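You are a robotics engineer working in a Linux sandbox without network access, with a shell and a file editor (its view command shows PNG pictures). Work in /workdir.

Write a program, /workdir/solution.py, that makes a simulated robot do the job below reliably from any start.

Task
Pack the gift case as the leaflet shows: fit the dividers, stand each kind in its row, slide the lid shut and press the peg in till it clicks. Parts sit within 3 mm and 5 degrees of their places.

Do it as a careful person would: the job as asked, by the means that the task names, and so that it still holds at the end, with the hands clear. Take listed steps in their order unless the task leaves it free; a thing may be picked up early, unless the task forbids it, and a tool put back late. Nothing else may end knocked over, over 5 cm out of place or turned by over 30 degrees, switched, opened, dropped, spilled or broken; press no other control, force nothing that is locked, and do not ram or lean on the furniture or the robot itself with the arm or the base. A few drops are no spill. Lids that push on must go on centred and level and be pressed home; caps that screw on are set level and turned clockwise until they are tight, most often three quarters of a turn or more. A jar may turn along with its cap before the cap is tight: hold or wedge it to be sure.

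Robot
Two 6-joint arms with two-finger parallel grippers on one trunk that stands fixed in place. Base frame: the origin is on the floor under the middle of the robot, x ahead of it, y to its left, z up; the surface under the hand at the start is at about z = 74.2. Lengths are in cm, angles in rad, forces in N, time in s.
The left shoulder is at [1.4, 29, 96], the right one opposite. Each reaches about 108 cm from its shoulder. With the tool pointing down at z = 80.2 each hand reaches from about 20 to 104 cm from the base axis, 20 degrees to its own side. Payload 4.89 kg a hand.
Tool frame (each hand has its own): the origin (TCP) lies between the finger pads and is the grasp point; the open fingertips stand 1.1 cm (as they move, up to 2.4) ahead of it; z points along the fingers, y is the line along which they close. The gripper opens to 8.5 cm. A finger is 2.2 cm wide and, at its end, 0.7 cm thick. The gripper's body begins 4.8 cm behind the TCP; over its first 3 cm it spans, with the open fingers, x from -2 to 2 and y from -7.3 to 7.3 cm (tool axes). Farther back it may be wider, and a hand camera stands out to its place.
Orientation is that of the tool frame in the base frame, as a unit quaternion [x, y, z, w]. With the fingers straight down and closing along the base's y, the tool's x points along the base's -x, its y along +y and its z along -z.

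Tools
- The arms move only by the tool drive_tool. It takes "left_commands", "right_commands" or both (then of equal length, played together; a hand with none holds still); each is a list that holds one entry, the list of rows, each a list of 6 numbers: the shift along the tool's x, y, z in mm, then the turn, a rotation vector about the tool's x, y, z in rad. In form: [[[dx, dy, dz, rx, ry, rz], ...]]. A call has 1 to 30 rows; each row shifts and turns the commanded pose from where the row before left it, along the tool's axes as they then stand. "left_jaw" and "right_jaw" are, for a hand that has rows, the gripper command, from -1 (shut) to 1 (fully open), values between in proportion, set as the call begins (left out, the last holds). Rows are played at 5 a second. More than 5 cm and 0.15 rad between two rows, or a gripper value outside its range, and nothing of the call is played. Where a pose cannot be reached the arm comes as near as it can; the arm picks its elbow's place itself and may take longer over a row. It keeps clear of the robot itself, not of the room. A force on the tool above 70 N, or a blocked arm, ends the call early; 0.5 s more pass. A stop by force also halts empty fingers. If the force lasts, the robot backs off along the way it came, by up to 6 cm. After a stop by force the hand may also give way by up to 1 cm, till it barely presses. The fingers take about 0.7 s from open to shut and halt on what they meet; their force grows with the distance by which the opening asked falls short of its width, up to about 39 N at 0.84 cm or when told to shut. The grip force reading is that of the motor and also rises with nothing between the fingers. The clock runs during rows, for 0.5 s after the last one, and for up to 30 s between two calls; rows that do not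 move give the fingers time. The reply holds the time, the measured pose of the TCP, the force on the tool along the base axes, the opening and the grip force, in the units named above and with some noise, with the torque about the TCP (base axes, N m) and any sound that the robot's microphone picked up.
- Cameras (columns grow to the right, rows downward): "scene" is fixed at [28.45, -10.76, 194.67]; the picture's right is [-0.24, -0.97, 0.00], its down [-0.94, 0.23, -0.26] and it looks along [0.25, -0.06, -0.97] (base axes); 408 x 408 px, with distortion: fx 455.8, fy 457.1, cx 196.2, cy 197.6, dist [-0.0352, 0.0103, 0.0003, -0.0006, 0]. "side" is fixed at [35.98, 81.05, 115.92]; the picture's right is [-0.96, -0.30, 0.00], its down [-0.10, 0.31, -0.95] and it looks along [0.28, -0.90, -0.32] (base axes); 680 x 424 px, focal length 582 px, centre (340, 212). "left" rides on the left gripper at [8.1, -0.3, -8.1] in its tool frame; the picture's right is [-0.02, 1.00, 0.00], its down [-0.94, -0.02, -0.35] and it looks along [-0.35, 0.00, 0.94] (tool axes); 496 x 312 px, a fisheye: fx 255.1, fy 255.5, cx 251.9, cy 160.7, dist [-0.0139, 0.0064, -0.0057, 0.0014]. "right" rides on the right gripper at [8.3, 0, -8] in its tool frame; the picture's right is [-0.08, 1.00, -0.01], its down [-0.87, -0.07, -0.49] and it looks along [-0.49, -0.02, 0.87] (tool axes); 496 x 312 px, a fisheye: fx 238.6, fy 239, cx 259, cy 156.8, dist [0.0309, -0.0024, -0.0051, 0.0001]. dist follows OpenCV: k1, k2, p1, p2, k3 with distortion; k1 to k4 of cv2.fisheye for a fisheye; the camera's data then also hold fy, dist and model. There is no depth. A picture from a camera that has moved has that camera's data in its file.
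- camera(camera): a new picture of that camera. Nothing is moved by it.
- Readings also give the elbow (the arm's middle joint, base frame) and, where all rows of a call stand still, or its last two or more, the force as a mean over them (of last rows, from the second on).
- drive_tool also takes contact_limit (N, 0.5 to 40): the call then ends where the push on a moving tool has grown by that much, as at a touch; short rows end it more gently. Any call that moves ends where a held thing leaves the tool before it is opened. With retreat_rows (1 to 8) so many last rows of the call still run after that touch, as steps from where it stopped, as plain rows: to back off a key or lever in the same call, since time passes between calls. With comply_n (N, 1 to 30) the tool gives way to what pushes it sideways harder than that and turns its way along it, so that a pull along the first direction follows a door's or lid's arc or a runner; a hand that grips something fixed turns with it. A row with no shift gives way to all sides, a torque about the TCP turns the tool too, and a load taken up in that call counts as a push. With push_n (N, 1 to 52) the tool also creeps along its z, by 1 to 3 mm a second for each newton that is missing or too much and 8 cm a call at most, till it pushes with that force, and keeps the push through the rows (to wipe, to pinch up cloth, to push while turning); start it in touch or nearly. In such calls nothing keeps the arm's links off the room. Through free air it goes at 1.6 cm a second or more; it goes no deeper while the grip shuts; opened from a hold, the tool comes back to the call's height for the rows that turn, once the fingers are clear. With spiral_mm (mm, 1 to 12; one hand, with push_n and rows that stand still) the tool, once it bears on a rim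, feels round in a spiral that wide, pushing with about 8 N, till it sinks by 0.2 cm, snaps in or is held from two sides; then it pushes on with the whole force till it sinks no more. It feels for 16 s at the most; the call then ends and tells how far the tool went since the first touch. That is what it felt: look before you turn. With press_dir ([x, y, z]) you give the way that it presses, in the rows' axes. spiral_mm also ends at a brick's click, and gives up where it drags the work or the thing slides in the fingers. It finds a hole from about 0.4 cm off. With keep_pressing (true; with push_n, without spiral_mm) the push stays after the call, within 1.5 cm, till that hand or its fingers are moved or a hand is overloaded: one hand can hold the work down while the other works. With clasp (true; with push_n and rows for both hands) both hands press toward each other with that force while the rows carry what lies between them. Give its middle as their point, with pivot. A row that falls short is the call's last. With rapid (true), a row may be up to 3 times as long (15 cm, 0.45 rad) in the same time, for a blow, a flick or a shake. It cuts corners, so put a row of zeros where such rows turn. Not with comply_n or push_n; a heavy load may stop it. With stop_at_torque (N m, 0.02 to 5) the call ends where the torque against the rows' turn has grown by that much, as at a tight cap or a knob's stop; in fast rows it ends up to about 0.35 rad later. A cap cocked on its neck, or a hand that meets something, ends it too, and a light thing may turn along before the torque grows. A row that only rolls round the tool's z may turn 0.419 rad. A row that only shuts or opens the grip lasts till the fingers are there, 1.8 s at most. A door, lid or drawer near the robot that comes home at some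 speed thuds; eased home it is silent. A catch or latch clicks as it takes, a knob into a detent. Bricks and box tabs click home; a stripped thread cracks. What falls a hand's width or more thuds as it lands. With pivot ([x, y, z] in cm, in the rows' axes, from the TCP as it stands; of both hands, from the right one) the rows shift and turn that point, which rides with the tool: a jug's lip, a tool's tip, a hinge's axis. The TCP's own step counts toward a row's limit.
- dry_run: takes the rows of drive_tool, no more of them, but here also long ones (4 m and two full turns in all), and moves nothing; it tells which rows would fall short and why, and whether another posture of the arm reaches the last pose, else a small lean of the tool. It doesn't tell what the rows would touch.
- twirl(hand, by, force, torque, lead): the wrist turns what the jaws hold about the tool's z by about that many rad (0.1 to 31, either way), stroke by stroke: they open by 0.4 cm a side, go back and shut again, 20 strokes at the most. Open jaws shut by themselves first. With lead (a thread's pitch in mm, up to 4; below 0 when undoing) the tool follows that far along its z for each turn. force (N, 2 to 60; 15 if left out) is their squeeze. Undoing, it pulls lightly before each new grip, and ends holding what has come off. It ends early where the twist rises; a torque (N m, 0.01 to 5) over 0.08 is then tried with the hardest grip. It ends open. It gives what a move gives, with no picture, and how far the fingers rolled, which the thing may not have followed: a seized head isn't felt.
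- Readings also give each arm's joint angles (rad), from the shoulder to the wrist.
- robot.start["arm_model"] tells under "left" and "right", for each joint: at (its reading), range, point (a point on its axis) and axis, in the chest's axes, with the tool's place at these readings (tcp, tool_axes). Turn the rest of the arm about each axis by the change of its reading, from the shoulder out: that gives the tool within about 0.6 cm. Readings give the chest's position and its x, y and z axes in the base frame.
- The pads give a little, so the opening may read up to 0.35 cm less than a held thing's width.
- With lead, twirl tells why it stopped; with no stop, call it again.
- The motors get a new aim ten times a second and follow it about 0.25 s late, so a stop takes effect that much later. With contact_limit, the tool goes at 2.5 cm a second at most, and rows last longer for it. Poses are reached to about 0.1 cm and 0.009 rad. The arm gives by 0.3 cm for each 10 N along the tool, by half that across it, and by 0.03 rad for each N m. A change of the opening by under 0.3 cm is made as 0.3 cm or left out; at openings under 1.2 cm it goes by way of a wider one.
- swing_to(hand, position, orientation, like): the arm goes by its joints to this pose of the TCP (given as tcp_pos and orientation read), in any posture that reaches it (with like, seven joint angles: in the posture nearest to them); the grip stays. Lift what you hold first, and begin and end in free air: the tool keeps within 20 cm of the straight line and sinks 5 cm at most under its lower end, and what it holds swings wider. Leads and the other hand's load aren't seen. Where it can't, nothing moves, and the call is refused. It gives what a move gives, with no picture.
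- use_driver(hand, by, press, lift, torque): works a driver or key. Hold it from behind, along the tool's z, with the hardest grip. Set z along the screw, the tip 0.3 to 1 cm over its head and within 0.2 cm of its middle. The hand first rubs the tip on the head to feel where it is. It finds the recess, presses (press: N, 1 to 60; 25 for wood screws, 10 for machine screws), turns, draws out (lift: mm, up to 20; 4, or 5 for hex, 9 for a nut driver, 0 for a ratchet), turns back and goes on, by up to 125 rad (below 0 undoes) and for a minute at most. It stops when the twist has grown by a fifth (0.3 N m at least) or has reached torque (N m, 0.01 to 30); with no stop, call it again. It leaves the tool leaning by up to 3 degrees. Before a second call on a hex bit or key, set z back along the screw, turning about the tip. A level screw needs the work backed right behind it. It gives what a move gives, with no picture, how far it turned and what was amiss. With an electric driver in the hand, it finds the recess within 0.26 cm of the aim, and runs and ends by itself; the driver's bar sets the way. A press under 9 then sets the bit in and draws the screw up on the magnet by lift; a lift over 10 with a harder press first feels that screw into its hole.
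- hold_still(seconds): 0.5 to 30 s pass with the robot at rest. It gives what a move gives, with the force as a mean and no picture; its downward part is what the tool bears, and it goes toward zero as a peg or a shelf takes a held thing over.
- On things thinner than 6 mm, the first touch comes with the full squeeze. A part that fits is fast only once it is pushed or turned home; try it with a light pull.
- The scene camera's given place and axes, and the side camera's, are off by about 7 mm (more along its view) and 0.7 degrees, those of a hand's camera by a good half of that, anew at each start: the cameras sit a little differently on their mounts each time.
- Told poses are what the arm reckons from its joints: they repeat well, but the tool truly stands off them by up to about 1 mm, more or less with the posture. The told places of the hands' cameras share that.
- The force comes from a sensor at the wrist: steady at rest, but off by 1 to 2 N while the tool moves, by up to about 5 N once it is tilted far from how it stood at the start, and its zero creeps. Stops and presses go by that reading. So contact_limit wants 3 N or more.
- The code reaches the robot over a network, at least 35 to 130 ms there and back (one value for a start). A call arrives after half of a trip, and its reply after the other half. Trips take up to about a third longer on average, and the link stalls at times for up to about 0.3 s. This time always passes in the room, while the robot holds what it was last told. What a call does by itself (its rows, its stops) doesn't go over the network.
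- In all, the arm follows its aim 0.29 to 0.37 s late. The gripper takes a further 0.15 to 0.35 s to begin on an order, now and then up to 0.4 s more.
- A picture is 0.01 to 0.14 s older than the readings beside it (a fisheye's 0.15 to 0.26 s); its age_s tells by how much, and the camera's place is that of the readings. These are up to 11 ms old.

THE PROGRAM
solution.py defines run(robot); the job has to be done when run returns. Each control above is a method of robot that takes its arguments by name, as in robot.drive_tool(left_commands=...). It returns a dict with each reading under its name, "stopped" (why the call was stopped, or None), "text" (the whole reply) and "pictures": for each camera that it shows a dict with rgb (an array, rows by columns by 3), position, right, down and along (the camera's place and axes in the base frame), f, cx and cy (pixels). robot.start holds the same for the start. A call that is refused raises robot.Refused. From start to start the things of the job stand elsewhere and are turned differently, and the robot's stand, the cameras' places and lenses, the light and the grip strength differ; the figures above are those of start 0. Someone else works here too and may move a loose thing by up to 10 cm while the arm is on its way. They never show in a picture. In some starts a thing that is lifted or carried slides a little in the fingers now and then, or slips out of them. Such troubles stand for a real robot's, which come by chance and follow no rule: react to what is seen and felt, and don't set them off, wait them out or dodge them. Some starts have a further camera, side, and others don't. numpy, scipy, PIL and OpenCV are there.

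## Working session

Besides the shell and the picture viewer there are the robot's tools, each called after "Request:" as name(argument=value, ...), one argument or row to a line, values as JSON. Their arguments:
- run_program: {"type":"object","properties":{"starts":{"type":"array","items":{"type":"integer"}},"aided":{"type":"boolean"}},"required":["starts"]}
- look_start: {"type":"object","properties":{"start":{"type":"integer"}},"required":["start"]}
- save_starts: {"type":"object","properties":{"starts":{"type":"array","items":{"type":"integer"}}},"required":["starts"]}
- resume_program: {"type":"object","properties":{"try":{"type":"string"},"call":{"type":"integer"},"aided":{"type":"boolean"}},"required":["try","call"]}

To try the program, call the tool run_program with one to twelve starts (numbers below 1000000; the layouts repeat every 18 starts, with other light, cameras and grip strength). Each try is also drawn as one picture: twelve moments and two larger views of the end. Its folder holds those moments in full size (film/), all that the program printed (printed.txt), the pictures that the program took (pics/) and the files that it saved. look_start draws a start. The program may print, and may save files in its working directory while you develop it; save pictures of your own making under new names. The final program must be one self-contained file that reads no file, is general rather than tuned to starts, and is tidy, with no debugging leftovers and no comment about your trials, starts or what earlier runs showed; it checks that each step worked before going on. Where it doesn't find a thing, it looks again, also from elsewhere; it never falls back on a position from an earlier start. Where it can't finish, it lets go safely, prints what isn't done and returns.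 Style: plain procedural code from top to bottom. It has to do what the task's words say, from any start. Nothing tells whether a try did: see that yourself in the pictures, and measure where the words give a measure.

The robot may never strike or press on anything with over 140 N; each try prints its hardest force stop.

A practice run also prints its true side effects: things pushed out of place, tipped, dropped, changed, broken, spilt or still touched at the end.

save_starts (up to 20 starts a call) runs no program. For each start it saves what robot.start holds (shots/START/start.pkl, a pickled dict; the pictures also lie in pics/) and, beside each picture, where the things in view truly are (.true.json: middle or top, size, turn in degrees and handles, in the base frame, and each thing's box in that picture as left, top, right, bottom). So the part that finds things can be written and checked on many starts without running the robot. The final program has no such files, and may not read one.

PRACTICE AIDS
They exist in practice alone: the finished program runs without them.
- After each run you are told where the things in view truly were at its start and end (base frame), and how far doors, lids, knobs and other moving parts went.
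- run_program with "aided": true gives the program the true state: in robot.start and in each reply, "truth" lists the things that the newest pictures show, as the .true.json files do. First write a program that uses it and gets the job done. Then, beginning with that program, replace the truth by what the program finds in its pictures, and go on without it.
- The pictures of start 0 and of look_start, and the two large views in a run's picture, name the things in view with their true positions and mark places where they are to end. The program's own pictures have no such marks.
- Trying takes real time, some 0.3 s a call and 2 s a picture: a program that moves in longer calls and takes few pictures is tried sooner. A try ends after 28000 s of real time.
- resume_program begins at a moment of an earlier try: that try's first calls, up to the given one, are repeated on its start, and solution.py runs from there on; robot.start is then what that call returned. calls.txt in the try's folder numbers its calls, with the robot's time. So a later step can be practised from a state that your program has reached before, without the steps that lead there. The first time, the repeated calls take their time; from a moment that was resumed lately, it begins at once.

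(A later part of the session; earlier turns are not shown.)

```bash
cd /workdir; ls runs | tail -15; for r in runs/023_*; do echo "== $r"; grep -E "TROUBLE|STOP|PLACED|HUNT|peg let go|END" $r/log.txt | cut -c1-200 | head -40; done
```

```text
021_start300
021_start301
021_start302
021_start303
022_start299
023_start289
023_start291
023_start293
023_start295
023_start298
023_start299
023_start300
023_start301
023_start304
023_start305
== runs/023_start289
 194.2 PLACED long divider 0.01
 232.6 !! TROUBLE the long divider does not go down (pic 26)
 308.6 PLACED long divider 0.01
 363.1 PLACED short divider 0.02
 417.1 PLACED short divider 0.07
 468.1 PLACED bottle 0.09
 515.5 PLACED bottle 0.11
 569.0 PLACED bottle 0.00
 626.6 PLACED jar 0.16
 675.2 PLACED jar 0.07
 721.5 PLACED jar 0.12
 783.7 PLACED tin 0.10
 850.8 PLACED tin 0.13
 911.5 PLACED tin 0.04
 983.7 PLACED lid 0.08
1021.6   peg let go [ 0.02 -0.04 -0.05]
1044.9 !! TROUBLE the fingers ran into something at the peg (pic 88)
1054.6 HUNT peg [ 52.52 -22.56  75.31]
1203.3   peg let go [ 0.14 -0.03  0.1 ]
1215.1 PLACED peg 0.12
1245.2 END cpu 167.41 MB 431
== runs/023_start291
 195.3 PLACED long divider 0.04
 274.2 PLACED long divider 0.06
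 326.5 PLACED short divider 0.05
 378.4 PLACED short divider 0.04
 424.1 PLACED bottle 0.10
 474.4 PLACED bottle 0.03
 474.4 HUNT bottle [75.92 -2.07 79.45]
 704.5 PLACED bottle 0.03
 756.7 PLACED jar 0.24 ASTRAY jar
 803.1 PLACED jar 0.01
 823.2 !! TROUBLE the jar is not where it was (pic 82)
 890.6 PLACED jar 0.03
 938.2 PLACED jar 0.11
1004.1 PLACED tin 0.17
1067.6 PLACED tin 0.12
1128.1 PLACED tin 0.08
1201.2 PLACED lid 0.12
1238.5   peg let go [-0.06 -0.02 -0.01]
1290.0   peg let go [-0.02 -0.02 -0.02]
1298.5 PLACED peg 0.17
1333.9 END cpu 209.46 MB 428
== runs/023_start293
 198.2 PLACED long divider 0.00
 274.9 PLACED long divider 0.02
 325.3 PLACED short divider 0.09
 378.6 PLACED short divider 0.03
 431.6 PLACED bottle 0.14
 478.7 PLACED bottle 0.07
 524.8 PLACED bottle 0.10
 572.3 PLACED jar 0.03
 620.0 PLACED jar 0.11
 672.5 PLACED jar 0.07
 737.0 PLACED tin 0.05
 799.7 PLACED tin 0.04
 913.9 PLACED tin 0.07
 978.6 PLACED lid 0.06
1022.1   peg let go [0.01 0.01 0.03]
1031.0 PLACED peg 0.05
1060.8 END cpu 141.47 MB 429
== runs/023_start295
 194.1 PLACED long divider 0.02
 248.2 PLACED long divider 0.02
 300.8 PLACED short divider 0.07
 356.5 PLACED short divider 0.05
 410.8 PLACED bottle 0.02
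 458.4 PLACED bottle 0.14
 505.0 PLACED bottle 0.06
 553.9 PLACED jar 0.08
 602.2 PLACED jar 0.09
 652.0 PLACED jar 0.04
 720.3 PLACED tin 0.12
 779.9 PLACED tin 0.14
 837.5 PLACED tin 0.16
 898.8 PLACED lid 0.13
 935.1   peg let go [ 0.04  0.03 -0.01]
 990.4   peg let go [ 0.06 -0.02 -0.05]
 999.5 PLACED peg 0.11
1030.6 END cpu 140.60 MB 435
== runs/023_start298
 183.1 PLACED long divider 0.04
 234.4 PLACED long divider 0.04
 302.1 PLACED short divider 0.01
 352.4 PLACED short divider 0.02
 395.0 PLACED bottle 0.11
 438.6 PLACED bottle 0.16
 438.6 HUNT bottle [ 67.48 -40.9   78.79]
1455.0 PLACED bottle 0.09
1499.2 PLACED jar 0.06
1542.9 PLACED jar 0.21 ASTRAY jar
1586.2 PLACED jar 0.01
1629.1 PLACED jar 0.13
1679.1 PLACED tin 0.11
1729.0 PLACED tin 0.03
1777.7 PLACED tin 0.15
1837.1 PLACED lid 0.09
1858.5    STOP stopped in row 10 (right hand): the held thing left the tool; the commanded pose is now th [-0.1  0.5 -0.5] [ 65.84 -12.08  90.06]
1861.6 !! TROUBLE the right hand was held up on its way (pic 206)
1861.6    STOP stopped in row 1 (right hand): the held thing left the tool; the commanded pose is now the [-0.3  0.8 -0.4] [ 65.84 -12.06  91.25]
1867.3 HUNT peg [ 65.1  -12.52  89.6 ]
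1904.2 END cpu 357.50 MB 417
== runs/023_start299
 182.9 PLACED long divider 0.06
 235.0 PLACED long divider 0.01
 284.8 PLACED short divider 0.05
 334.5 PLACED short divider 0.01
 382.1 PLACED bottle 0.17
 433.0 PLACED bottle 0.09
 485.5 PLACED bottle 0.07
 533.8 PLACED jar 0.02
 558.3    STOP stopped in row 3 (right hand): the held thing left the tool; the commanded pose is now the [ 0.8 -0.6 -0.6] [ 71.65 -42.73  97.6 ]
 559.6 !! TROUBLE the right hand was held up on its way (pic 55)
 566.8 HUNT jar [ 71.71 -42.71  96.39]
 740.5 PLACED jar 0.09
 784.2 PLACED jar 0.07
 847.2 PLACED tin 0.11
 914.2 PLACED tin 0.05
 974.0 PLACED tin 0.02
1077.9 !! TROUBLE the lid does not slide (pic 100)
1156.5 PLACED lid 0.08
1194.6   peg let go [-0.03  0.02 -0.01]
1242.5   peg let go [-0.02 -0.01 -0.15]
1249.9 PLACED peg 0.04
1280.4 END cpu 188.27 MB 423
== runs/023_start300
 190.3 PLACED long divider 0.03
 243.2 PLACED long divider 0.04
 296.7 PLACED short divider 0.05
 348.2 PLACED short divider 0.03
 396.1 PLACED bottle 0.07
 442.8 PLACED bottle 0.06
 456.0 !! TROUBLE the bottle is not where it was (pic 47)
 522.9 PLACED bottle 0.11
 573.6 PLACED jar 0.16
 622.4 PLACED jar 0.10
 668.7 PLACED jar 0.21 ASTRAY jar
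 715.3 PLACED jar 0.04
 767.2 PLACED tin 0.19
 819.5 PLACED tin 0.14
 878.4 PLACED tin 0.06
1020.8 PLACED lid 0.08
1063.8   peg let go [ 0.01 -0.03 -0.02]
1120.1   peg let go [ 0.15 -0.05  0.05]
1129.5 PLACED peg 0.10
1158.5 END cpu 139.84 MB 427
== runs/023_start301
 278.4 PLACED long divider 0.03
 357.1 PLACED long divider 0.03
 443.0 PLACED short divider 0.03
 497.5 PLACED short divider 0.04
 552.0 PLACED bottle 0.23 ASTRAY bottle
 597.5 PLACED bottle 0.06
 645.7 PLACED bottle 0.07
 690.4 PLACED bottle 0.04
 739.2 PLACED jar 0.09
 786.3 PLACED jar 0.05
 834.5 PLACED jar 0.05
 903.7 PLACED tin 0.15
 964.3 PLACED tin 0.04
1022.5 PLACED tin 0.04
1092.6 PLACED lid 0.06
1136.9   peg let go [-0.01  0.04 -0.03]
1146.5 PLACED peg 0.08
1213.4 END cpu 154.51 MB 426
== runs/023_start304
 196.1 PLACED long divider 0.02
 250.5 PLACED long divider 0.00
 306.2 PLACED short divider 0.06
 361.1 PLACED short divider 0.03
 418.7 PLACED bottle 0.13
 468.5 PLACED bottle 0.06
 521.8 PLACED bottle 0.12
 572.7 PLACED jar 0.07
 628.0 PLACED jar 0.21 ASTRAY jar
 677.0 PLACED jar 0.03
 725.3 PLACED jar 0.03
 790.9 PLACED tin 0.07
 856.9 PLACED tin 0.12
 908.9 PLACED tin 0.14
 975.9 PLACED lid 0.12
1019.5   peg let go [ 0.03  0.03 -0.03]
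1029.0 PLACED peg 0.04
1061.7 END cpu 132.24 MB 428
== runs/023_start305
 184.7 PLACED long divider 0.04
 254.0 PLACED long divider 0.02
 303.9 PLACED short divider 0.01
 354.1 PLACED short divider 0.09
 398.2 PLACED bottle 0.19
 443.5 PLACED bottle 0.08
 488.1 PLACED bottle 0.13
 535.4 PLACED jar 0.02
 580.8 PLACED jar 0.12
 631.3 PLACED jar 0.13
 689.8 PLACED tin 0.04
 744.0 PLACED tin 0.09
 794.5 PLACED tin 0.02
 854.5 PLACED lid 0.10
 897.7   peg let go [-0.08  0.   -0.12]
 906.1 PLACED peg 0.06
 940.4 END cpu 129.71 MB 427
```

```bash
cd /workdir; wc -l dev/src/*; cat dev/src/10_core*
```

```text
   215 dev/src/10_core.py
   246 dev/src/20_shapes.py
   280 dev/src/30_vision.py
   341 dev/src/40_plan.py
   152 dev/src/50_find.py
   102 dev/src/55_locate.py
   137 dev/src/57_fallen.py
   369 dev/src/60_steps.py
   190 dev/src/70_job.py
  2032 total
"""Packs the gift case: dividers, three rows of goods, sliding lid, locking peg.

Lengths are in cm and angles in rad. A pose is a 4 x 4 matrix in the base frame.
"""
from collections import Counter
from dataclasses import make_dataclass
from functools import lru_cache
from types import SimpleNamespace

import cv2
import numpy as np
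from scipy.optimize import least_squares
from scipy.spatial import ConvexHull
from scipy.spatial.transform import Rotation

HANDS = ("left", "right")
SIDE = {"left": 1.0, "right": -1.0}
OTHER = {"left": "right", "right": "left"}
PARKING = {"left": (34, 36), "right": (34, -36)}
FULL_OPENING = 8.52
FINGERS_DOWN = np.diag([-1.0, 1.0, -1.0, 1.0])

# What the program knows at the moment: the robot, its last readings and the things on the table.
now = SimpleNamespace()


class Trouble(Exception):
    """A step did not work out."""


class DeadEnd(Exception):
    """The job can't be finished."""


# ---------------------------------------------------------------- poses

def shift(x=0.0, y=0.0, z=0.0):
    pose = np.eye(4)
    pose[:3, 3] = x, y, z
    return pose


def turn(x=0.0, y=0.0, z=0.0):
    pose = np.eye(4)
    pose[:3, :3] = cv2.Rodrigues(np.array([x, y, z], float))[0]
    return pose


def inverse(pose):
    return np.linalg.inv(pose)


def apply(pose, points):
    return np.asarray(points, float) @ pose[:3, :3].T + pose[:3, 3]


def length(vector):
    return np.linalg.norm(vector, axis=-1)


def unit(vector):
    return vector / np.maximum(length(vector), 1e-12)[..., None]


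def wrap(angle):
    return (angle + np.pi) % (2 * np.pi) - np.pi


def heading(pose):
    return np.arctan2(pose[1, 0], pose[0, 0])


def rotation_of(pose):
    return Rotation.from_matrix(pose[:3, :3]).as_rotvec()


def tilt_of(pose):
    return np.arccos(np.clip(pose[2, 2], -1, 1))


def at_height(pose, z):
    return shift(z=z - pose[2, 3]) @ pose


def swing(start, end):
    """The shortest rotation vector that takes one unit vector to another."""
    axis = np.cross(start, end)
    return unit(axis) * np.arctan2(length(axis), np.dot(start, end))


# ---------------------------------------------------------------- arms

UPPER_ARM, FOREARM, WRIST_OFFSET, WRIST_LINK, TOOL_LENGTH = 42.5, 39.2, 13.4, 10.0, 24.2


def posture(hand, poses):
    """Elbow-up inverse kinematics for one pose or a stack of them; spare is the reach left over."""
    side, base = SIDE[hand], now.shoulder[hand]
    along = poses[..., :3, 2]
    wrist = poses[..., :3, 3] - TOOL_LENGTH * along
    out = wrist - base
    bearing = np.arctan2(out[..., 1], out[..., 0])
    bearing = bearing + side * np.arcsin(WRIST_OFFSET / np.maximum(length(out[..., :2]), WRIST_OFFSET))
    normal = np.stack([-np.sin(bearing), np.cos(bearing), 0 * bearing], -1)
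    link = unit(np.cross(along, normal))
    knuckle = wrist - WRIST_LINK * link
    forearm_end = knuckle + side * WRIST_OFFSET * normal
    span = length(forearm_end - base)
    line = unit(forearm_end - base)
    ahead = np.minimum((span ** 2 + UPPER_ARM ** 2 - FOREARM ** 2) / (2 * span), UPPER_ARM)[..., None]
    elbow = base + line * ahead + np.cross(line, normal) * np.sqrt(UPPER_ARM ** 2 - ahead ** 2)
    roll = np.arctan2(-(poses[..., :3, 1] * link).sum(-1), -(poses[..., :3, 0] * link).sum(-1))
    spare = UPPER_ARM + FOREARM - span
    sound = (span > 20) & (abs(roll) < 2.98) & (abs((along * normal).sum(-1)) < 0.9) & (abs(bearing) < 1.9)
    sound &= np.minimum(*(length(joint[..., :2] - PARKING[OTHER[hand]]) for joint in (wrist, forearm_end))) > 24
    return SimpleNamespace(spare=np.where(sound, spare, -99.0), yaw=bearing + roll, roll=roll,
                           wrist=wrist, knuckle=knuckle, forearm_end=forearm_end, elbow=elbow)


def reaches(hand, poses, spare=0.5):
    return posture(hand, poses).spare > spare


def within_reach(hand, pose, pivot=None):
    """The pose, leant back toward the shoulder about a pivot as far as the arm needs."""
    pivot = pose[:3, 3] if pivot is None else pivot
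    axis = unit(np.cross(pivot - now.shoulder[hand], [0, 0, 1]))
    leant = np.array([shift(*pivot) @ turn(*lean * axis) @ shift(*-pivot) @ pose for lean in np.arange(0, 0.9, 0.03)])
    return leant[np.argmax(reaches(hand, leant))]


def tool(hand):
    pose = shift(*now.reply[hand + "_tcp_pos"] - now.bias[hand])
    pose[:3, :3] = Rotation.from_quat(now.reply[hand + "_orientation"]).as_matrix()
    return pose


def opening(hand):
    return now.reply[hand + "_width"]


def force(hand):
    return np.array(now.reply.get(hand + "_mean force", now.reply[hand + "_wrist_force"]))


def coordinates(hand, pose):
    """Place, lean and yaw of a tool pose; the yaw is counted the way the wrist has to turn to get there."""
    lean = swing([0, 0, -1.0], pose[:3, 2])
    yaw = heading(turn(*-lean) @ pose @ FINGERS_DOWN)
    wound = posture(hand, pose).yaw
    return np.r_[pose[:3, 3], apply(turn(z=-yaw), lean)[:2], wound + wrap(yaw - wound)]


def between(hand, start, end, step):
    """Poses from start (left out) to end, a row's worth apart."""
    a, b = coordinates(hand, start), coordinates(hand, end)
    count = int(max(1, np.ceil(length((b - a)[:3]) / step), np.ceil(length((b - a)[3:]) / 0.145)))
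    while True:
        poses = [shift(*c[:3]) @ turn(z=c[5]) @ turn(*c[3:5]) @ FINGERS_DOWN for c in np.linspace(a, b, count + 1)]
        if max(length(rotation_of(inverse(p) @ q)) for p, q in zip(poses, poses[1:])) < min(0.148, 0.06 * step):
            return poses[1:]
        count += 1 + count // 10


def drive(hand, rows, **options):
    now.reply = now.robot.drive_tool(**{hand + "_commands": [np.asarray(rows, float).tolist()]}, **options)
    now.clicks += any(sound in str(now.reply.get("heard")) for sound in ("click", "snap"))
    return now.reply["stopped"]


def move(hand, *goals, step=4.5, rest=0, width=None, **options):
    """Takes the tool through the goals in straight lines. Returns why it stopped early, or None."""
    poses = [now.aim[hand]]
    for goal in goals:
        if abs(goal - poses[-1]).max() > 1e-4:
            poses += between(hand, poses[-1], goal, step)
    poses += [goals[-1]] * max(rest, width is not None and len(poses) < 2)
    steps = [inverse(p) @ q for p, q in zip(poses, poses[1:])]
    rows = [np.r_[10 * s[:3, 3], rotation_of(s)] for s in steps]
    if width is not None:
        options[hand + "_jaw"] = float(np.clip(2 * width / FULL_OPENING - 1, -1, 1))
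    stopped = None
    while rows and not stopped:
        stopped = drive(hand, rows[:30], **options)
        rows = rows[30:]
    # The commanded pose is not reported: it is tracked here, and drawn toward the measured one.
    error = inverse(goals[-1]) @ tool(hand)
    if stopped or length(error[:3, 3]) > 0.3 or length(rotation_of(error)) > 0.025:
        now.aim[hand] = tool(hand)
    else:
        now.aim[hand] = goals[-1] @ shift(*0.35 * error[:3, 3]) @ turn(*0.35 * rotation_of(error))
    return stopped


def set_opening(hand, width):
    drive(hand, [[0] * 6], **{hand + "_jaw": float(np.clip(2 * width / FULL_OPENING - 1, -1, 1))})
    return opening(hand)


def settle(seconds=0.6):
    now.reply = now.robot.hold_still(seconds=seconds)


def begin(robot):
    vars(now).clear()
    now.robot, now.reply = robot, robot.start
    chest = np.array(robot.start["chest position"])
    now.shoulder = {hand: chest + robot.start["arm_model"][hand]["point"][0] for hand in HANDS}
    now.camera_fix = {camera: np.zeros(6) for camera in ("scene",) + HANDS}
    now.bias = {camera: np.zeros(3) for camera in now.camera_fix}
    now.aim = {hand: tool(hand) for hand in HANDS}
    now.scale, now.table, now.table_colour = 1.0, 74.2, (3.0, 0.03, 100, 140)
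    now.wall, now.chance = np.array([0, -1.0, 200]), np.random.default_rng(0)
    now.things, now.ruled_out, now.balance, now.clicks = [], [], {}, 0
    now.case = now.held = now.lost = now.rack_home = now.good_stand = None
```

```bash
cd /workdir; cat dev/src/20_shapes.py
```

```text
# ---------------------------------------------------------------- shapes
# Every thing has its origin in the middle of its underside. All sizes are multiplied by now.scale.

INNER_X, INNER_Y, CLOSED_END, OPEN_END, OUTER_Y = 10.657, 9.742, -11.81, 12.435, 10.918
FLOOR, SILL, RIM, HOLE_X = 0.8, 9.7, 11.216, 11.55
CELL_X, CELL_Y = 7.2, 6.6
# Heights of the lid's underside in its groove, and of the peg's tip when it is just set in and when it is home.
GROOVE, PEG_SET, PEG_HOME = 9.79, 9.05, 8.32
PEG_TAPER = 0.035
DIVIDER_END = {"long divider": 10.412, "short divider": 9.453}
DIVIDER_TOP = 5.072
RACK_FLOOR, COMB_X, COMB_TOP, RACK_SLOTS = 0.6, 6.1, 2.0, 3.45 * np.array([-1.5, -0.5, 0.5, 1.5])
LID_X, LID_Y, PLATE, HANDLE_X, HANDLE_TOP, LID_HOLE_X = 11.5, 10.111, 0.6, 4.0, 2.834, 10.6
ROWS = {"bottle": CELL_Y, "jar": 0.0, "tin": -CELL_Y}
# Round things as stacks of sections: lower radius, lower height, upper radius, upper height.
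TURNED = {"bottle": [(2.4, 0, 2.4, 5.0), (2.4, 5.0, 1.3, 6.8), (1.375, 6.8, 1.375, 8.503)],
          "jar": [(2.4, 0, 2.4, 6.0), (2.15, 6.0, 2.15, 7.99)],
          "tin": [(2.44, 0, 2.44, 7.99)],
          "peg": [(0.4, 0, 0.4, 2.0), (0.9, 2.0, 0.9, 3.633)]}
# The rings that show on them from the side (ends, labels, caps): radius and height.
RINGS = {"bottle": [(2.4, 0), (2.4, 1.05), (2.4, 4.25), (1.375, 6.8), (1.375, 8.5)],
         "jar": [(2.4, 0), (2.4, 1.62), (2.4, 4.72), (2.15, 6.6), (2.15, 7.99)],
         "tin": [(2.4, 0), (2.4, 1.78), (2.4, 5.16), (2.4, 7.99)],
         "peg": [(0.4, 0), (0.9, 2.0), (0.9, 3.633)]}


def rectangle(x0, x1, y0, y1, z):
    return np.array([[x0, y0, z], [x1, y0, z], [x1, y1, z], [x0, y1, z]], float)


def circle(radius, z, count=16, x=0.0):
    angles = np.linspace(0, 2 * np.pi, count, endpoint=False)
    return np.c_[x + radius * np.cos(angles), radius * np.sin(angles), np.full(count, z)]


def grid(*axes):
    return np.stack(np.meshgrid(*axes, indexing="ij"), -1).reshape(-1, len(axes)).astype(float)


def loft(lower, upper, margin=0.0):
    """A convex solid between two rings of corners: its faces, points on its edges and the room it wants."""
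    sides = [*zip(lower, upper), *zip(lower, np.roll(lower, 1, 0)), *zip(upper, np.roll(upper, 1, 0))]
    points = np.vstack([np.linspace(a, b, 2 + int(0.8 * length(b - a) ** 0.7)) for a, b in sides])
    faces = np.unique(ConvexHull(np.vstack([lower, upper])).equations.round(5), axis=0)
    return SimpleNamespace(faces=faces, points=np.unique(points.round(4), axis=0), margin=margin)


def box(x0, x1, y0, y1, z0, z1, margin=0.0):
    return loft(rectangle(x0, x1, y0, y1, z0), rectangle(x0, x1, y0, y1, z1), margin)


def outline(corners, closed=True, spacing=0.5, lit=True):
    """Samples along a chain of edges: point, direction and whether the left side is sure to be the brighter."""
    corners = np.array(corners, float)
    samples = []
    for a, b in zip(corners[:None if closed else -1], np.roll(corners, -1, 0)):
        count = max(1, round(length(b - a) / spacing))
        samples += [np.r_[a + (b - a) * (k + 0.5) / count, unit(b - a), lit] for k in range(count)]
    return np.array(samples)


def shape(solids, edges=(), patches=()):
    """Solids take up room and hide things; edges and patches (tint, weight, points) show in pictures."""
    points = np.vstack([solid.points for solid in solids])
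    middle = np.array([0, 0, points[:, 2].max() / 2])
    return SimpleNamespace(solids=solids, points=points, middle=middle, size=length(points - middle).max(),
                           margins=np.concatenate([np.full(len(solid.points), solid.margin) for solid in solids]),
                           edges=np.vstack([np.zeros((0, 7)), *edges]), patches=patches)


def case_shape():
    half = [(CLOSED_END, OUTER_Y), (OPEN_END, OUTER_Y), (OPEN_END, INNER_Y), (-INNER_X, INNER_Y)]
    rim = [(x, -y, RIM) for x, y in half] + [(x, y, RIM) for x, y in half[::-1]]
    sill = rectangle(INNER_X, OPEN_END, -INNER_Y, INNER_Y, SILL)
    return shape([box(CLOSED_END, OPEN_END, -OUTER_Y, OUTER_Y, 0, FLOOR),
                  box(CLOSED_END, OPEN_END, INNER_Y, OUTER_Y, 0, RIM),
                  box(CLOSED_END, OPEN_END, -OUTER_Y, -INNER_Y, 0, RIM),
                  box(CLOSED_END, -INNER_X, -OUTER_Y, OUTER_Y, 0, RIM),
                  box(INNER_X, OPEN_END, -OUTER_Y, OUTER_Y, 0, SILL)],
                 [outline(rim), outline(sill[[1, 2]], False), outline(sill[[3, 0]], False),
                  outline(circle(0.45, SILL, 16, HOLE_X)[::-1])],
                 [("pale", 0.7, outline(rectangle(-11.2, 11.6, -10.3, 10.3, RIM), spacing=3)[:, :3]),
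                  ("pale", 0.3, grid([-3, 0, 3], [-3, 0, 3], [FLOOR])),
                  ("pale", -0.6, outline(rectangle(-14, 14.6, -13.1, 13.1, RIM), spacing=4)[:, :3])])


def lid_shape():
    arrow = [(x, y - 5.58, PLATE) for x, y in [(-5.8, 0), (-3.65, 1.2), (-3.65, 0.42), (1.75, 0.42),
                                               (1.75, -0.42), (-3.65, -0.42), (-3.65, -1.2)]]
    plate = rectangle(0.8 - LID_X, LID_X, -LID_Y, LID_Y, PLATE)
    return shape([box(-LID_X, LID_X, -LID_Y, LID_Y, 0, PLATE), box(-HANDLE_X, HANDLE_X, -1, 1, PLATE, HANDLE_TOP)],
                 [outline(plate, False), outline([(-LID_X, 9.7, PLATE), (-LID_X, -9.7, PLATE)], False, 1.0),
                  outline(arrow, spacing=0.3), outline(circle(0.47, PLATE, 16, LID_HOLE_X)[::-1])],
                 [("pale", 1.0, outline(rectangle(-9.7, 9.7, -8.5, 8.5, PLATE), spacing=3)[:, :3]),
                  ("dark", 0.3, grid([-2, 0, 2], [0], [1.7])),
                  ("dark", 0.2, grid([-4.5, -4, -2, 0], [-5.58], [PLATE])),
                  ("table", 0.8, outline(rectangle(-13.3, 13.3, -11.9, 11.9, PLATE), spacing=4)[:, :3])])


def divider_shape(end):
    ends = [outline([(x, y, 0.3), (x, y, DIVIDER_TOP)], False, lit=False) for x in (-end, end) for y in (-0.15, 0.15)]
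    return shape([box(-end, end, -0.15, 0.15, 0, DIVIDER_TOP)],
                 [outline(rectangle(-end, end, -0.15, 0.15, DIVIDER_TOP)), *ends],
                 [("pale", 0.5, grid(np.linspace(0.3 - end, end - 0.3, 24), [0], [DIVIDER_TOP]))])


def seated_shape(kind):
    """In the case a divider's ends are hidden, and the floor may be brighter than its top."""
    end = DIVIDER_END[kind] - 1
    sides = [outline([(-end, y, z), (end, y, z)], False, lit=False) for y, z in grid([-0.15, 0.15], [0.05, DIVIDER_TOP])]
    return shape(SHAPES[kind].solids, [outline(rectangle(-end, end, -0.15, 0.15, DIVIDER_TOP)), *sides])


def rack_shape():
    """The rack is known by the dividers that stand in it."""
    return shape([box(-10, 10, -6.5, 6.5, 0, RACK_FLOOR)] + [box(x - 0.8, x + 0.8, -6.3, 6.3, 0, COMB_TOP) for x in (-COMB_X, COMB_X)],
                 [outline(rectangle(-9.4, 9.4, y - 0.15, y + 0.15, RACK_FLOOR + DIVIDER_TOP), spacing=1) for y in RACK_SLOTS],
                 [("dark", 1.0, grid(np.linspace(-8.5, 8.5, 7), np.linspace(-5, 5, 7), [2.5])),
                  ("dark", -0.7, outline(rectangle(-12, 12, -8.5, 8.5, 2.5), spacing=3)[:, :3])])


def block_shape():
    """The low block with a hole that lies by the peg."""
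    return shape([box(-2, 2, -2, 2, 0, 2.25)], [outline(rectangle(-2, 2, -2, 2, 2.25), lit=False), outline(circle(0.45, 2.25, 12)[::-1])],
                 [("dark", 0.6, circle(1.2, 2.25, 8)), ("table", -1.0, circle(1.3, 2.25, 8)), ("table", 1.0, circle(3.8, 2.25, 10))])


def leaflet_shape():
    slope = [[15.5, 0, 25.5], [0, 1, 0]]
    return shape([loft(rectangle(0, 22, -21, 21, 0), rectangle(17, 22, -21, 21, 28), 1.0)],
                 [outline(np.array([[1, 21], [0, 21], [0, -21], [1, -21]]) @ slope, False, 1)],
                 [("pale", 1.0, grid([0.07, 0.3, 0.55, 0.8], np.linspace(-18, 18, 10)) @ slope),
                  ("table", 0.5, grid([-2], np.linspace(-20, 20, 10), [0])),
                  ("table", 0.5, grid([0.1, 0.25, 0.4], [-25, 25]) @ slope)])


def turned_shape(kind, tint, chamfer):
    sections = TURNED[kind]
    top_radius, top = sections[-1][2:]
    edges = [outline(circle(top_radius - chamfer, top, 48), lit=False)]
    if kind == "peg":
        edges = [outline(circle(top_radius - chamfer, z, 20), lit=False) for z in (2.0, top)]
        patches = [(tint, 1.0, np.vstack([circle(0.4, 2.5, 4), circle(0.4, 3.1, 4)])),
                   ("pale", 0.5, grid([0], [0], [0.4, 0.8, 1.2])), ("table", 0.5, grid([0], [-1.7, 1.7], [0.2, 1.2, 4.6])),
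                   (tint, -0.8, grid([0], [-1.7, 1.7], [1.0, 2.8, 4.6]))]
    else:
        inside, around = circle(1.8, 5.3, 10), circle(4.0, 6, 10)
        patches = [(tint, 1.0, inside)]
        if kind == "bottle":
            edges.append(outline(circle(2.4, 5.0, 24), lit=False))
        else:
            # The cap shows either its colour or the glare of the lamp.
            cap = circle(top_radius - 0.5, top, 8)
            patches = [("pale", 0.4, cap), (tint, 0.3, cap), (tint, 0.6, circle(1.9, 6.0, 12))]
        patches += [("table", -0.4, inside), ("table", 0.4, around), (tint, -0.4, around)]
    return shape([loft(circle(r0, z0), circle(r1, z1)) for r0, z0, r1, z1 in sections], edges, patches)


def fallen_shape(kind):
    """A shape with edges and patches that serve in any attitude."""
    form = SHAPES[kind]
    if kind in DIVIDER_END:
        end = DIVIDER_END[kind]
        slot, mouth = (CELL_X / 2, DIVIDER_TOP - 0.5) if kind == "long divider" else (CELL_Y / 2, 0.5)
        # Long straight edges abound, so the ends and slots are given as much say as they have.
        edges = [outline([(-end, y, z), (end, y, z)], False, 1.2, False) for y, z in grid([-0.15, 0.15], [0, DIVIDER_TOP])]
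        edges += [outline([(x, y, 0.2), (x, y, DIVIDER_TOP)], False, 0.35, False) for x, y in grid([-end, end], [-0.15, 0.15])]
        edges += [outline([(x + side, y, mouth), (x + side, y, DIVIDER_TOP / 2)], False, 0.4, False)
                  for x, side, y in grid([-slot, slot], [-0.2, 0.2], [-0.15, 0.15])]
        face = grid([1.2 - end, -6.5, -5, -1.7, 0, 1.7, 5, 6.5, end - 1.2], [0], [1, 2, 3, 4])
        return shape(form.solids, edges, [("table", -1.0, face[::3]), ("busy", -1.0, face)])
    if kind in TURNED:
        tint, axis = {"bottle": "green", "jar": "yellow"}.get(kind, "red"), np.outer(np.linspace(0.15, 1.85, 6), form.middle)
        return shape(form.solids, [outline(circle(radius, z, 8 + int(8 * radius)), spacing=1, lit=False) for radius, z in RINGS[kind]],
                     [("table", -0.5, axis), (tint, 0.5, axis[4:] if kind == "peg" else axis)])
    return shape(form.solids, [form.edges], [(tint, 0.4 * weight, points) for tint, weight, points in form.patches[:3]])


SHAPES = {"case": case_shape(), "lid": lid_shape(), "rack": rack_shape(), "leaflet": leaflet_shape(),
          "bottle": turned_shape("bottle", "green", 0.07), "jar": turned_shape("jar", "yellow", 0.04),
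          "tin": turned_shape("tin", "red", 0.1), "peg": turned_shape("peg", "red", 0.03),
          "block": block_shape(), **{kind: divider_shape(end) for kind, end in DIVIDER_END.items()}}
FALLEN = {kind: fallen_shape(kind) for kind in (*DIVIDER_END, *TURNED, "lid")}
SEATED = {**SHAPES, **{kind: seated_shape(kind) for kind in DIVIDER_END}}
# A packed thing is in the case. One that is astray has fallen, or sits off its seat by more than its leeway.
Thing = make_dataclass("Thing", ["kind", "pose", "shape", "score", "packed", "astray", "leeway"], eq=False)


def new_thing(kind, pose, form=None):
    return Thing(kind, pose, form or SHAPES[kind], 0.0, False, False, 0.16 if kind in ROWS else 0.36 if kind == "peg" else 0.22)


def points_of(pose, points):
    """Points of a shape in the base frame, for one pose or a stack of them."""
    return now.scale * np.reshape(points, (-1, 3)) @ np.swapaxes(pose[..., :3, :3], -1, -2) + pose[..., None, :3, 3]


def middle_of(thing):
    return points_of(thing.pose, thing.shape.middle)[0]


def heights_of(thing, pose):
    return points_of(pose, thing.shape.points)[:, 2]


def spot(x=0.0, y=0.0, z=0.0):
    """A shift within a shape."""
    return shift(*now.scale * np.array([x, y, z]))


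def tip_ahead(width):
    """How far the fingertips stand ahead of the TCP; the fingers swing forward as they close."""
    return np.sqrt(5.75 ** 2 - (3.7 - (8.54 - width) / 2) ** 2) - 3.3


@lru_cache(maxsize=None)
def gripper_shape(width):
    tip, half = tip_ahead(width), width / 2
    solids = [loft(circle(4.3, -6.8, 10), circle(4.3, -24, 10), 0.5),
              box(3, 10.3, -2.4, 2.4, -13, -8.8, 1.0), box(-6.3, 0, -2.5, 2.5, -17, -11.5, 0.5)]
    for side in (-1, 1):
        def ring(depth, x, inner, outer):
            return rectangle(-x, x, side * inner, side * outer, tip - depth)
        solids += [loft(ring(0, 1.1, half, half + 0.72), ring(3.8, 1.1, half, half + 0.72)),
                   loft(ring(0.7, 0.68, half, half + 1.45), ring(3.8, 0.68, half, half + 1.45)),
                   loft(ring(3.8, 1.42, half, half + 1.5), ring(4.9, 1.42, half, half + 3.15)),
                   loft(ring(4.9, 1.9, half, half + 3.15), ring(9.2, 1.9, min(half, 1.5), 6.2 + 0.17 * half), 0.2)]
    return shape(solids)


def distances(thing, points):
    """How far points lie outside each solid of a thing; the solids count along the first axis."""
    local = (apply(inverse(thing.pose), points) / now.scale).astype(np.float32)
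    return now.scale * np.array([(np.tensordot(solid.faces[:, :3].astype(np.float32), local, (1, -1)).T + solid.faces[:, 3]).T.max(0)
                                 for solid in thing.shape.solids])


def room_at(points, things):
    return np.min([np.full(np.shape(points)[:-1], 99.0)] + [distances(thing, points).min(0) for thing in things], 0)


def inside_table(points):
    """How far points lie inside the table's outline."""
    return -(np.asarray(points)[..., :2] @ now.table_edges[:, :2].T + now.table_edges[:, 2]).max(-1)
```

```bash
cd /workdir; cat dev/src/30_vision.py
```

```text
# ---------------------------------------------------------------- pictures

ON_TABLE = (0, 1, 5)
STANDING = (0, 1, 2, 5)
IN_FINGERS = (0, 2, 4)


def ramp(values, low, high):
    return np.clip((values - low) / (high - low), 0, 1)


def tints_of(view):
    """For each tint, how much every pixel shows it; the table top in the same picture is the reference."""
    colours = cv2.GaussianBlur(view.rgb, (0, 0), 0.7) + 8
    on_table = project(view, grid(range(50, 100, 2), range(-50, 50, 2), [now.table]))
    if view.camera not in now.balance:
        # The table is the coolest colour about; a warm cast that would make it grey is taken out.
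        red, green, blue = sample(colours, on_table).T
        now.balance[view.camera] = np.clip(np.percentile([1, *2 * red[green > 50] / (green + blue)[green > 50]], 25) / 0.86, 1, 1.25)
    red, green, blue = np.moveaxis(np.minimum(colours * now.balance[view.camera] ** np.array([0, 1, 1]), 263, dtype=np.float32), -1, 0)
    warm, sunny = (red - green) / (red + green), (green - blue) / (green + blue)
    cool = (green + blue - 2 * red) / np.sqrt(red + green + blue)
    probes = sample(np.dstack([cool, sunny, red, green]), on_table)
    bare = probes[(probes[:, 0] > 0.3) & (probes[:, 3] > 50)]
    if len(bare) > 20:
        now.table_colour = np.median(bare, 0)
    table_cool, table_sunny, table_red, table_green = now.table_colour
    not_table = ramp(cool / table_cool, 0.45, 0.1)
    return {"table": (1 - not_table) * ramp(sunny - table_sunny, 0.1, 0.05) * ramp(green / table_green, 0.2, 0.35),
            "pale": not_table * ramp(red, min(table_red, 190), min(1.45 * table_red, 235)),
            "busy": cv2.dilate(length(grain_of(view, 0.8)[..., :2]), np.ones((3, 3))),
            "shade": ramp(warm, 0.0, -0.04) * ramp(green / table_green, 0.5, 0.35),
            "dark": ramp(warm, -0.02, 0.03) * ramp(green / table_green, 1.1, 0.7),
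            "red": ramp(warm - 0.9 * np.clip(sunny, 0, 0.3), 0.0, 0.12),
            "yellow": ramp(sunny - warm, 0.0, 0.16) * ramp(warm, -0.06, -0.025) * ramp(red / table_red, 0.7, 1.1),
            "green": ramp(sunny - table_sunny, 0.01, 0.1) * ramp(warm, 0.04, -0.02) * ramp(green / table_green, 1.2, 0.85)}


def take(camera):
    settle()
    picture = now.robot.camera(camera=camera)["pictures"][camera]
    told = shift(*picture["position"] - now.bias[camera])
    told[:3, :3] = np.c_[picture["right"], picture["down"], picture["along"]]
    fisheye = picture.get("model") == "fisheye"
    dist = np.r_[picture.get("dist", []), np.zeros(5)]
    rgb = np.asarray(picture["rgb"], np.float32)
    view = SimpleNamespace(camera=camera, told=told, rgb=rgb, grain={}, fisheye=fisheye,
                           bend=np.r_[dist[[3, 2, 1, 0] if fisheye else [4, 1, 0]], 1],
                           focal=np.array([picture["f"], picture.get("fy", picture["f"])]),
                           centre=np.array([picture["cx"], picture["cy"]]),
                           grippers=[(tool(hand), gripper_shape(round(opening(hand), 1))) for hand in HANDS])
    view.tints = tints_of(view)
    if now.held:
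        now.held.thing.pose = tool(now.held.hand) @ now.held.pose
    return view


def camera_pose(view):
    fix = now.camera_fix[view.camera]
    return view.told @ shift(*fix[:3]) @ turn(*fix[3:])


def project(view, points):
    local = apply(inverse(camera_pose(view)), points)
    aside = np.hypot(local[..., 0], local[..., 1]) + 1e-9
    radius = np.arctan2(aside, local[..., 2])
    radius = np.minimum(radius, 1.5) if view.fisheye else np.tan(np.minimum(radius, 0.95))
    return view.centre + view.focal * local[..., :2] * (radius * np.polyval(view.bend, radius ** 2) / aside)[..., None]


def sample(image, pixels):
    flat = np.r_[pixels.reshape(-1, 2), [[0, 0]]].astype(np.float32)
    parts = [cv2.remap(image, flat[None, k:k + 30000], None, cv2.INTER_LINEAR)[0] for k in range(0, len(flat), 30000)]
    return np.concatenate(parts)[:-1].reshape(pixels.shape[:-1] + image.shape[2:])


def in_picture(view, pixels, border=3):
    return ((pixels > border) & (pixels < np.array(view.rgb.shape[1::-1]) - 1 - border)).all(-1)


def pixels_per_cm(view, point):
    return view.focal[0] / length(point - view.told[:3, 3])


def blocked(eye, points, solids, grow):
    """Which of the sight lines from the eye to the points pass through a solid."""
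    hit = np.zeros(len(points), bool)
    for solid in solids:
        outside = points @ solid.faces[:, :3].T + solid.faces[:, 3] - grow
        rate = (eye - points) @ solid.faces[:, :3].T + 1e-12
        crossing = -outside / rate
        hit |= np.where(rate < 0, crossing, 0).max(1).clip(0) < np.where(rate > 0, crossing, 1).min(1).clip(None, 0.8)
    return hit


def visible(view, points, things):
    eye = camera_pose(view)[:3, 3]
    clear = in_picture(view, project(view, points))
    bodies = [(pose, form, 1.0, 0.2) for pose, form in view.grippers]
    bodies += [(thing.pose, thing.shape, now.scale, -0.03) for thing in things if thing.kind != "clutter"]
    for pose, form, scale, grow in bodies:
        back = inverse(pose)
        clear[clear] = ~blocked(apply(back, eye) / scale, apply(back, points[clear]) / scale, form.solids, grow)
    return clear


def others(thing):
    return [other for other in now.things if other is not thing and not (thing and other.kind == thing.kind == "case")]


def edges_in(view, thing):
    """The edges of a thing that this view shows, with the outlines of its round sides."""
    edges = [thing.shape.edges]
    eye = apply(inverse(thing.pose), camera_pose(view)[:3, 3]) / now.scale
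    for radius, low, upper_radius, high in TURNED.get(thing.kind, []):
        if radius == upper_radius and length(eye[:2]) > 1.6 * radius:
            for side in (-1, 1):
                angle = np.arctan2(eye[1], eye[0]) + side * np.arccos(radius / length(eye[:2]))
                line = [(radius * np.cos(angle), radius * np.sin(angle), z) for z in (low + 0.2 * (high - low), high)]
                edges.append(outline(line, False, (0.1 + 0.1 * radius) * length(eye) / length(eye[:2]), lit=False))
    edges = np.vstack(edges)
    return edges[visible(view, points_of(thing.pose, edges[:, :3]), others(thing) + [thing])]


def patches_in(view, thing):
    return [(tint, weight, points[visible(view, points_of(thing.pose, points), others(thing))])
            for tint, weight, points in thing.shape.patches]


def edge_pixels(view, pose, edges):
    """Where edges lie in a picture, and their normals there."""
    pixels = project(view, points_of(pose, edges[:, :3]))
    ahead = unit(project(view, points_of(pose, edges[:, :3] + 0.02 * edges[:, 3:6])) - pixels)
    return pixels, ahead[..., ::-1] * [1, -1]


def grain_of(view, blur):
    """How clearly each pixel lies on an edge (as cosine and sine of twice its direction), and the slope of red."""
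    if blur not in view.grain:
        smooth = cv2.GaussianBlur(view.rgb, (0, 0), blur)
        down, right = (blur * slope for slope in np.gradient(smooth, axis=(0, 1)))
        power = (right ** 2 + down ** 2).sum(-1) + (3 + 0.05 * smooth.mean(-1)) ** 2
        view.grain[blur] = np.dstack([(right ** 2 - down ** 2).sum(-1) / power, 2 * (right * down).sum(-1) / power,
                                      right[..., 0], down[..., 0]])
    return view.grain[blur]


def blur_for(pixels):
    return 0.8 * 2 ** int(np.clip(np.log2(pixels), 0, 2))


def edge_score(view, poses, edges, blur):
    pixels, normals = edge_pixels(view, poses, edges)
    cosine, sine, right, down = np.moveaxis(sample(grain_of(view, blur), pixels), -1, 0)
    x, y = normals[..., 0], normals[..., 1]
    plausible = edges[:, 6] * (right * x + down * y) >= 0
    return (plausible * (cosine * (x * x - y * y) + sine * 2 * x * y)).sum(-1) / (len(edges) + 5)


def tint_score(view, poses, patches):
    return sum(weight * sample(view.tints[tint], project(view, points_of(poses, points))).sum(-1) / max(len(points), 1)
               for tint, weight, points in patches)


def nudged(pose, frame, axes, amounts):
    """The pose after shifts (axes 0 to 2) and turns (3 to 5) in a frame, one for each row of amounts."""
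    motion = np.zeros((len(amounts), 6))
    motion[:, list(axes)] = amounts
    steps = np.tile(np.eye(4), (len(motion), 1, 1))
    steps[:, :3, 3], steps[:, :3, :3] = motion[:, :3], Rotation.from_rotvec(motion[:, 3:]).as_matrix()
    return frame @ steps @ inverse(frame) @ pose


def freedoms(thing):
    return ON_TABLE[:2] if thing.kind in TURNED and tilt_of(thing.pose) < 0.1 else ON_TABLE


def match(view, thing, doubt, frame=None, axes=None):
    """Moves a thing, by about doubt at most, to where it agrees best with a picture. Returns the score."""
    axes = axes or freedoms(thing)
    pattern = grid(*[np.arange(-3, 4) / (1 if axis < 3 else thing.shape.size) for axis in axes])
    density = pixels_per_cm(view, middle_of(thing))
    # Colours tell little against the wood of the case or between the fingers.
    tinted = not (thing.packed or now.held and now.held.thing is thing)
    step = doubt / 3
    while True:
        poses = nudged(thing.pose, shift(*middle_of(thing)) if frame is None else frame, axes, step * pattern)
        patches = patches_in(view, thing) if tinted else []
        scores = tint_score(view, poses, patches) + edge_score(view, poses, edges_in(view, thing), blur_for(step * density))
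        thing.pose = poses[np.argmax(scores - 1e-4 * length(pattern))]
        if step * density < 0.7:
            return scores.max()
        step /= 2.5


def edge_hits(view, thing, span):
    """For the edges in view, the picture's edge within span pixels: edges, places, normals, bright sides."""
    edges = edges_in(view, thing)
    pixels, normals = edge_pixels(view, thing.pose, edges)
    offsets = np.arange(-span - 1, span + 1.1, 0.5)
    across = pixels[:, None] + offsets[:, None] * normals[:, None]
    profiles = sample(cv2.GaussianBlur(view.rgb, (0, 0), 0.7), across)
    slopes = profiles[:, 2:] - profiles[:, :-2]
    strength, rows = length(slopes), np.arange(len(edges))
    peaks = (strength[:, 1:-1] >= strength[:, :-2]) & (strength[:, 1:-1] > strength[:, 2:])
    peaks &= edges[:, 6:] * slopes[:, 1:-1, 0] >= 0
    best = np.argmax(peaks * strength[:, 1:-1] / (1 + (offsets[2:-2] / span) ** 2), 1)
    before, peak, after = (strength[rows, best + k] for k in range(3))
    offset = offsets[best + 2] + 0.25 * (before - after) / np.minimum(before - 2 * peak + after, -1e-6)
    found = peaks[rows, best] & (peak > 8)
    return SimpleNamespace(view=view, count=len(edges), edges=edges[found], normals=normals[found],
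                           pixels=(pixels + offset[:, None] * normals)[found],
                           bright=np.sign(slopes[rows, best + 1].sum(-1))[found])


def solve(hits, thing, frame, axes, spread, cameras=(), sizing=False):
    """Least squares over edge hits for a thing's pose, and on request the cameras and the scale."""
    start, count = thing.pose, len(axes)
    usual = np.r_[np.zeros(count), 0.2, [now.scale] * sizing, np.zeros(6 * len(cameras))]
    leeway = np.r_[np.where(np.array(axes) < 3, 2.0, 0.3), 0.1, [1.0] * sizing, ([0.7] * 3 + [0.012] * 3) * len(cameras)]

    def misses(values):
        thing.pose = nudged(start, frame, axes, values[None, :count])[0]
        if sizing:
            now.scale = values[count + 1]
        now.camera_fix.update(zip(cameras, values[count + 1 + sizing:].reshape(-1, 6)))
        # Bright faces spill a little over their edges: values[count] is that spill in pixels.
        return np.concatenate([((project(hit.view, points_of(thing.pose, hit.edges[:, :3])) - hit.pixels) * hit.normals).sum(1)
                               - values[count] * hit.bright for hit in hits])

    def costs(values):
        miss = misses(values)
        return np.r_[np.sign(miss) * spread * np.sqrt(np.log1p((miss / spread) ** 2)), (values - usual) / leeway]

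    guess = np.r_[usual[:count + 1 + sizing], np.ravel([now.camera_fix[name] for name in cameras])]
    left = misses(least_squares(costs, guess, x_scale=leeway, ftol=1e-5, max_nfev=30).x)
    return (abs(left) < 0.8).sum() / (5 + sum(hit.count for hit in hits))


def fit(views, thing, frame=None, axes=None, spans=(2.5, 1.5), **more):
    """Fits a thing's edges to the pictures. Returns the share of them that agree."""
    axes = freedoms(thing) if axes is None else axes
    frame = shift(*middle_of(thing)) if frame is None else frame
    for span in spans:
        share = solve([edge_hits(view, thing, span) for view in views], thing, frame, axes, span / 3, **more)
    return share


def unexplained(view):
    """A mask of the picture without the things that are known."""
    mask = np.ones(view.rgb.shape[:2], np.uint8)
    for thing in now.things:
        for solid in thing.shape.solids:
            pixels = project(view, points_of(thing.pose, solid.points))
            cv2.fillConvexPoly(mask, cv2.convexHull(pixels.round().astype(np.int32)), 0)
    return cv2.erode(mask, np.ones((3, 3)))


def search(view, kind, places, attitudes, doubt, count):
    """The likeliest sightings of a kind of thing among the given places on the table, the best first."""
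    form = SHAPES[kind]
    points = form.patches[0][2]
    open_to_question = unexplained(view) * np.max([view.tints[tint] for tint, _, own in form.patches if own is points], 0)
    poses = []
    for attitude in attitudes:
        probes = places[:, None] + points_of(attitude, points[::max(1, len(points) // 4)])
        likely = places[sample(open_to_question, project(view, probes)).mean(1) > 0.2]
        poses.append(nudged(attitude, np.eye(4), (0, 1, 2), np.vstack([likely, places[:1]])))
    scores = np.concatenate([tint_score(view, stack, form.patches) for stack in poses])
    poses = np.vstack(poses)
    sightings = []
    while len(sightings) < count and scores.max() > 0.05:
        thing = new_thing(kind, poses[np.argmax(scores)])
        alike = (poses[:, :3, :3] * thing.pose[:3, :3]).sum((1, 2)) > 2.3
        scores[alike & (length(points_of(poses, form.middle)[:, 0] - middle_of(thing)) < 2 + form.size / 5)] = 0
        thing.score = match(view, thing, doubt) + fit([view], thing, spans=(1.5,))
        sightings.append(thing)
    return sorted(sightings, key=lambda thing: -thing.score)
```

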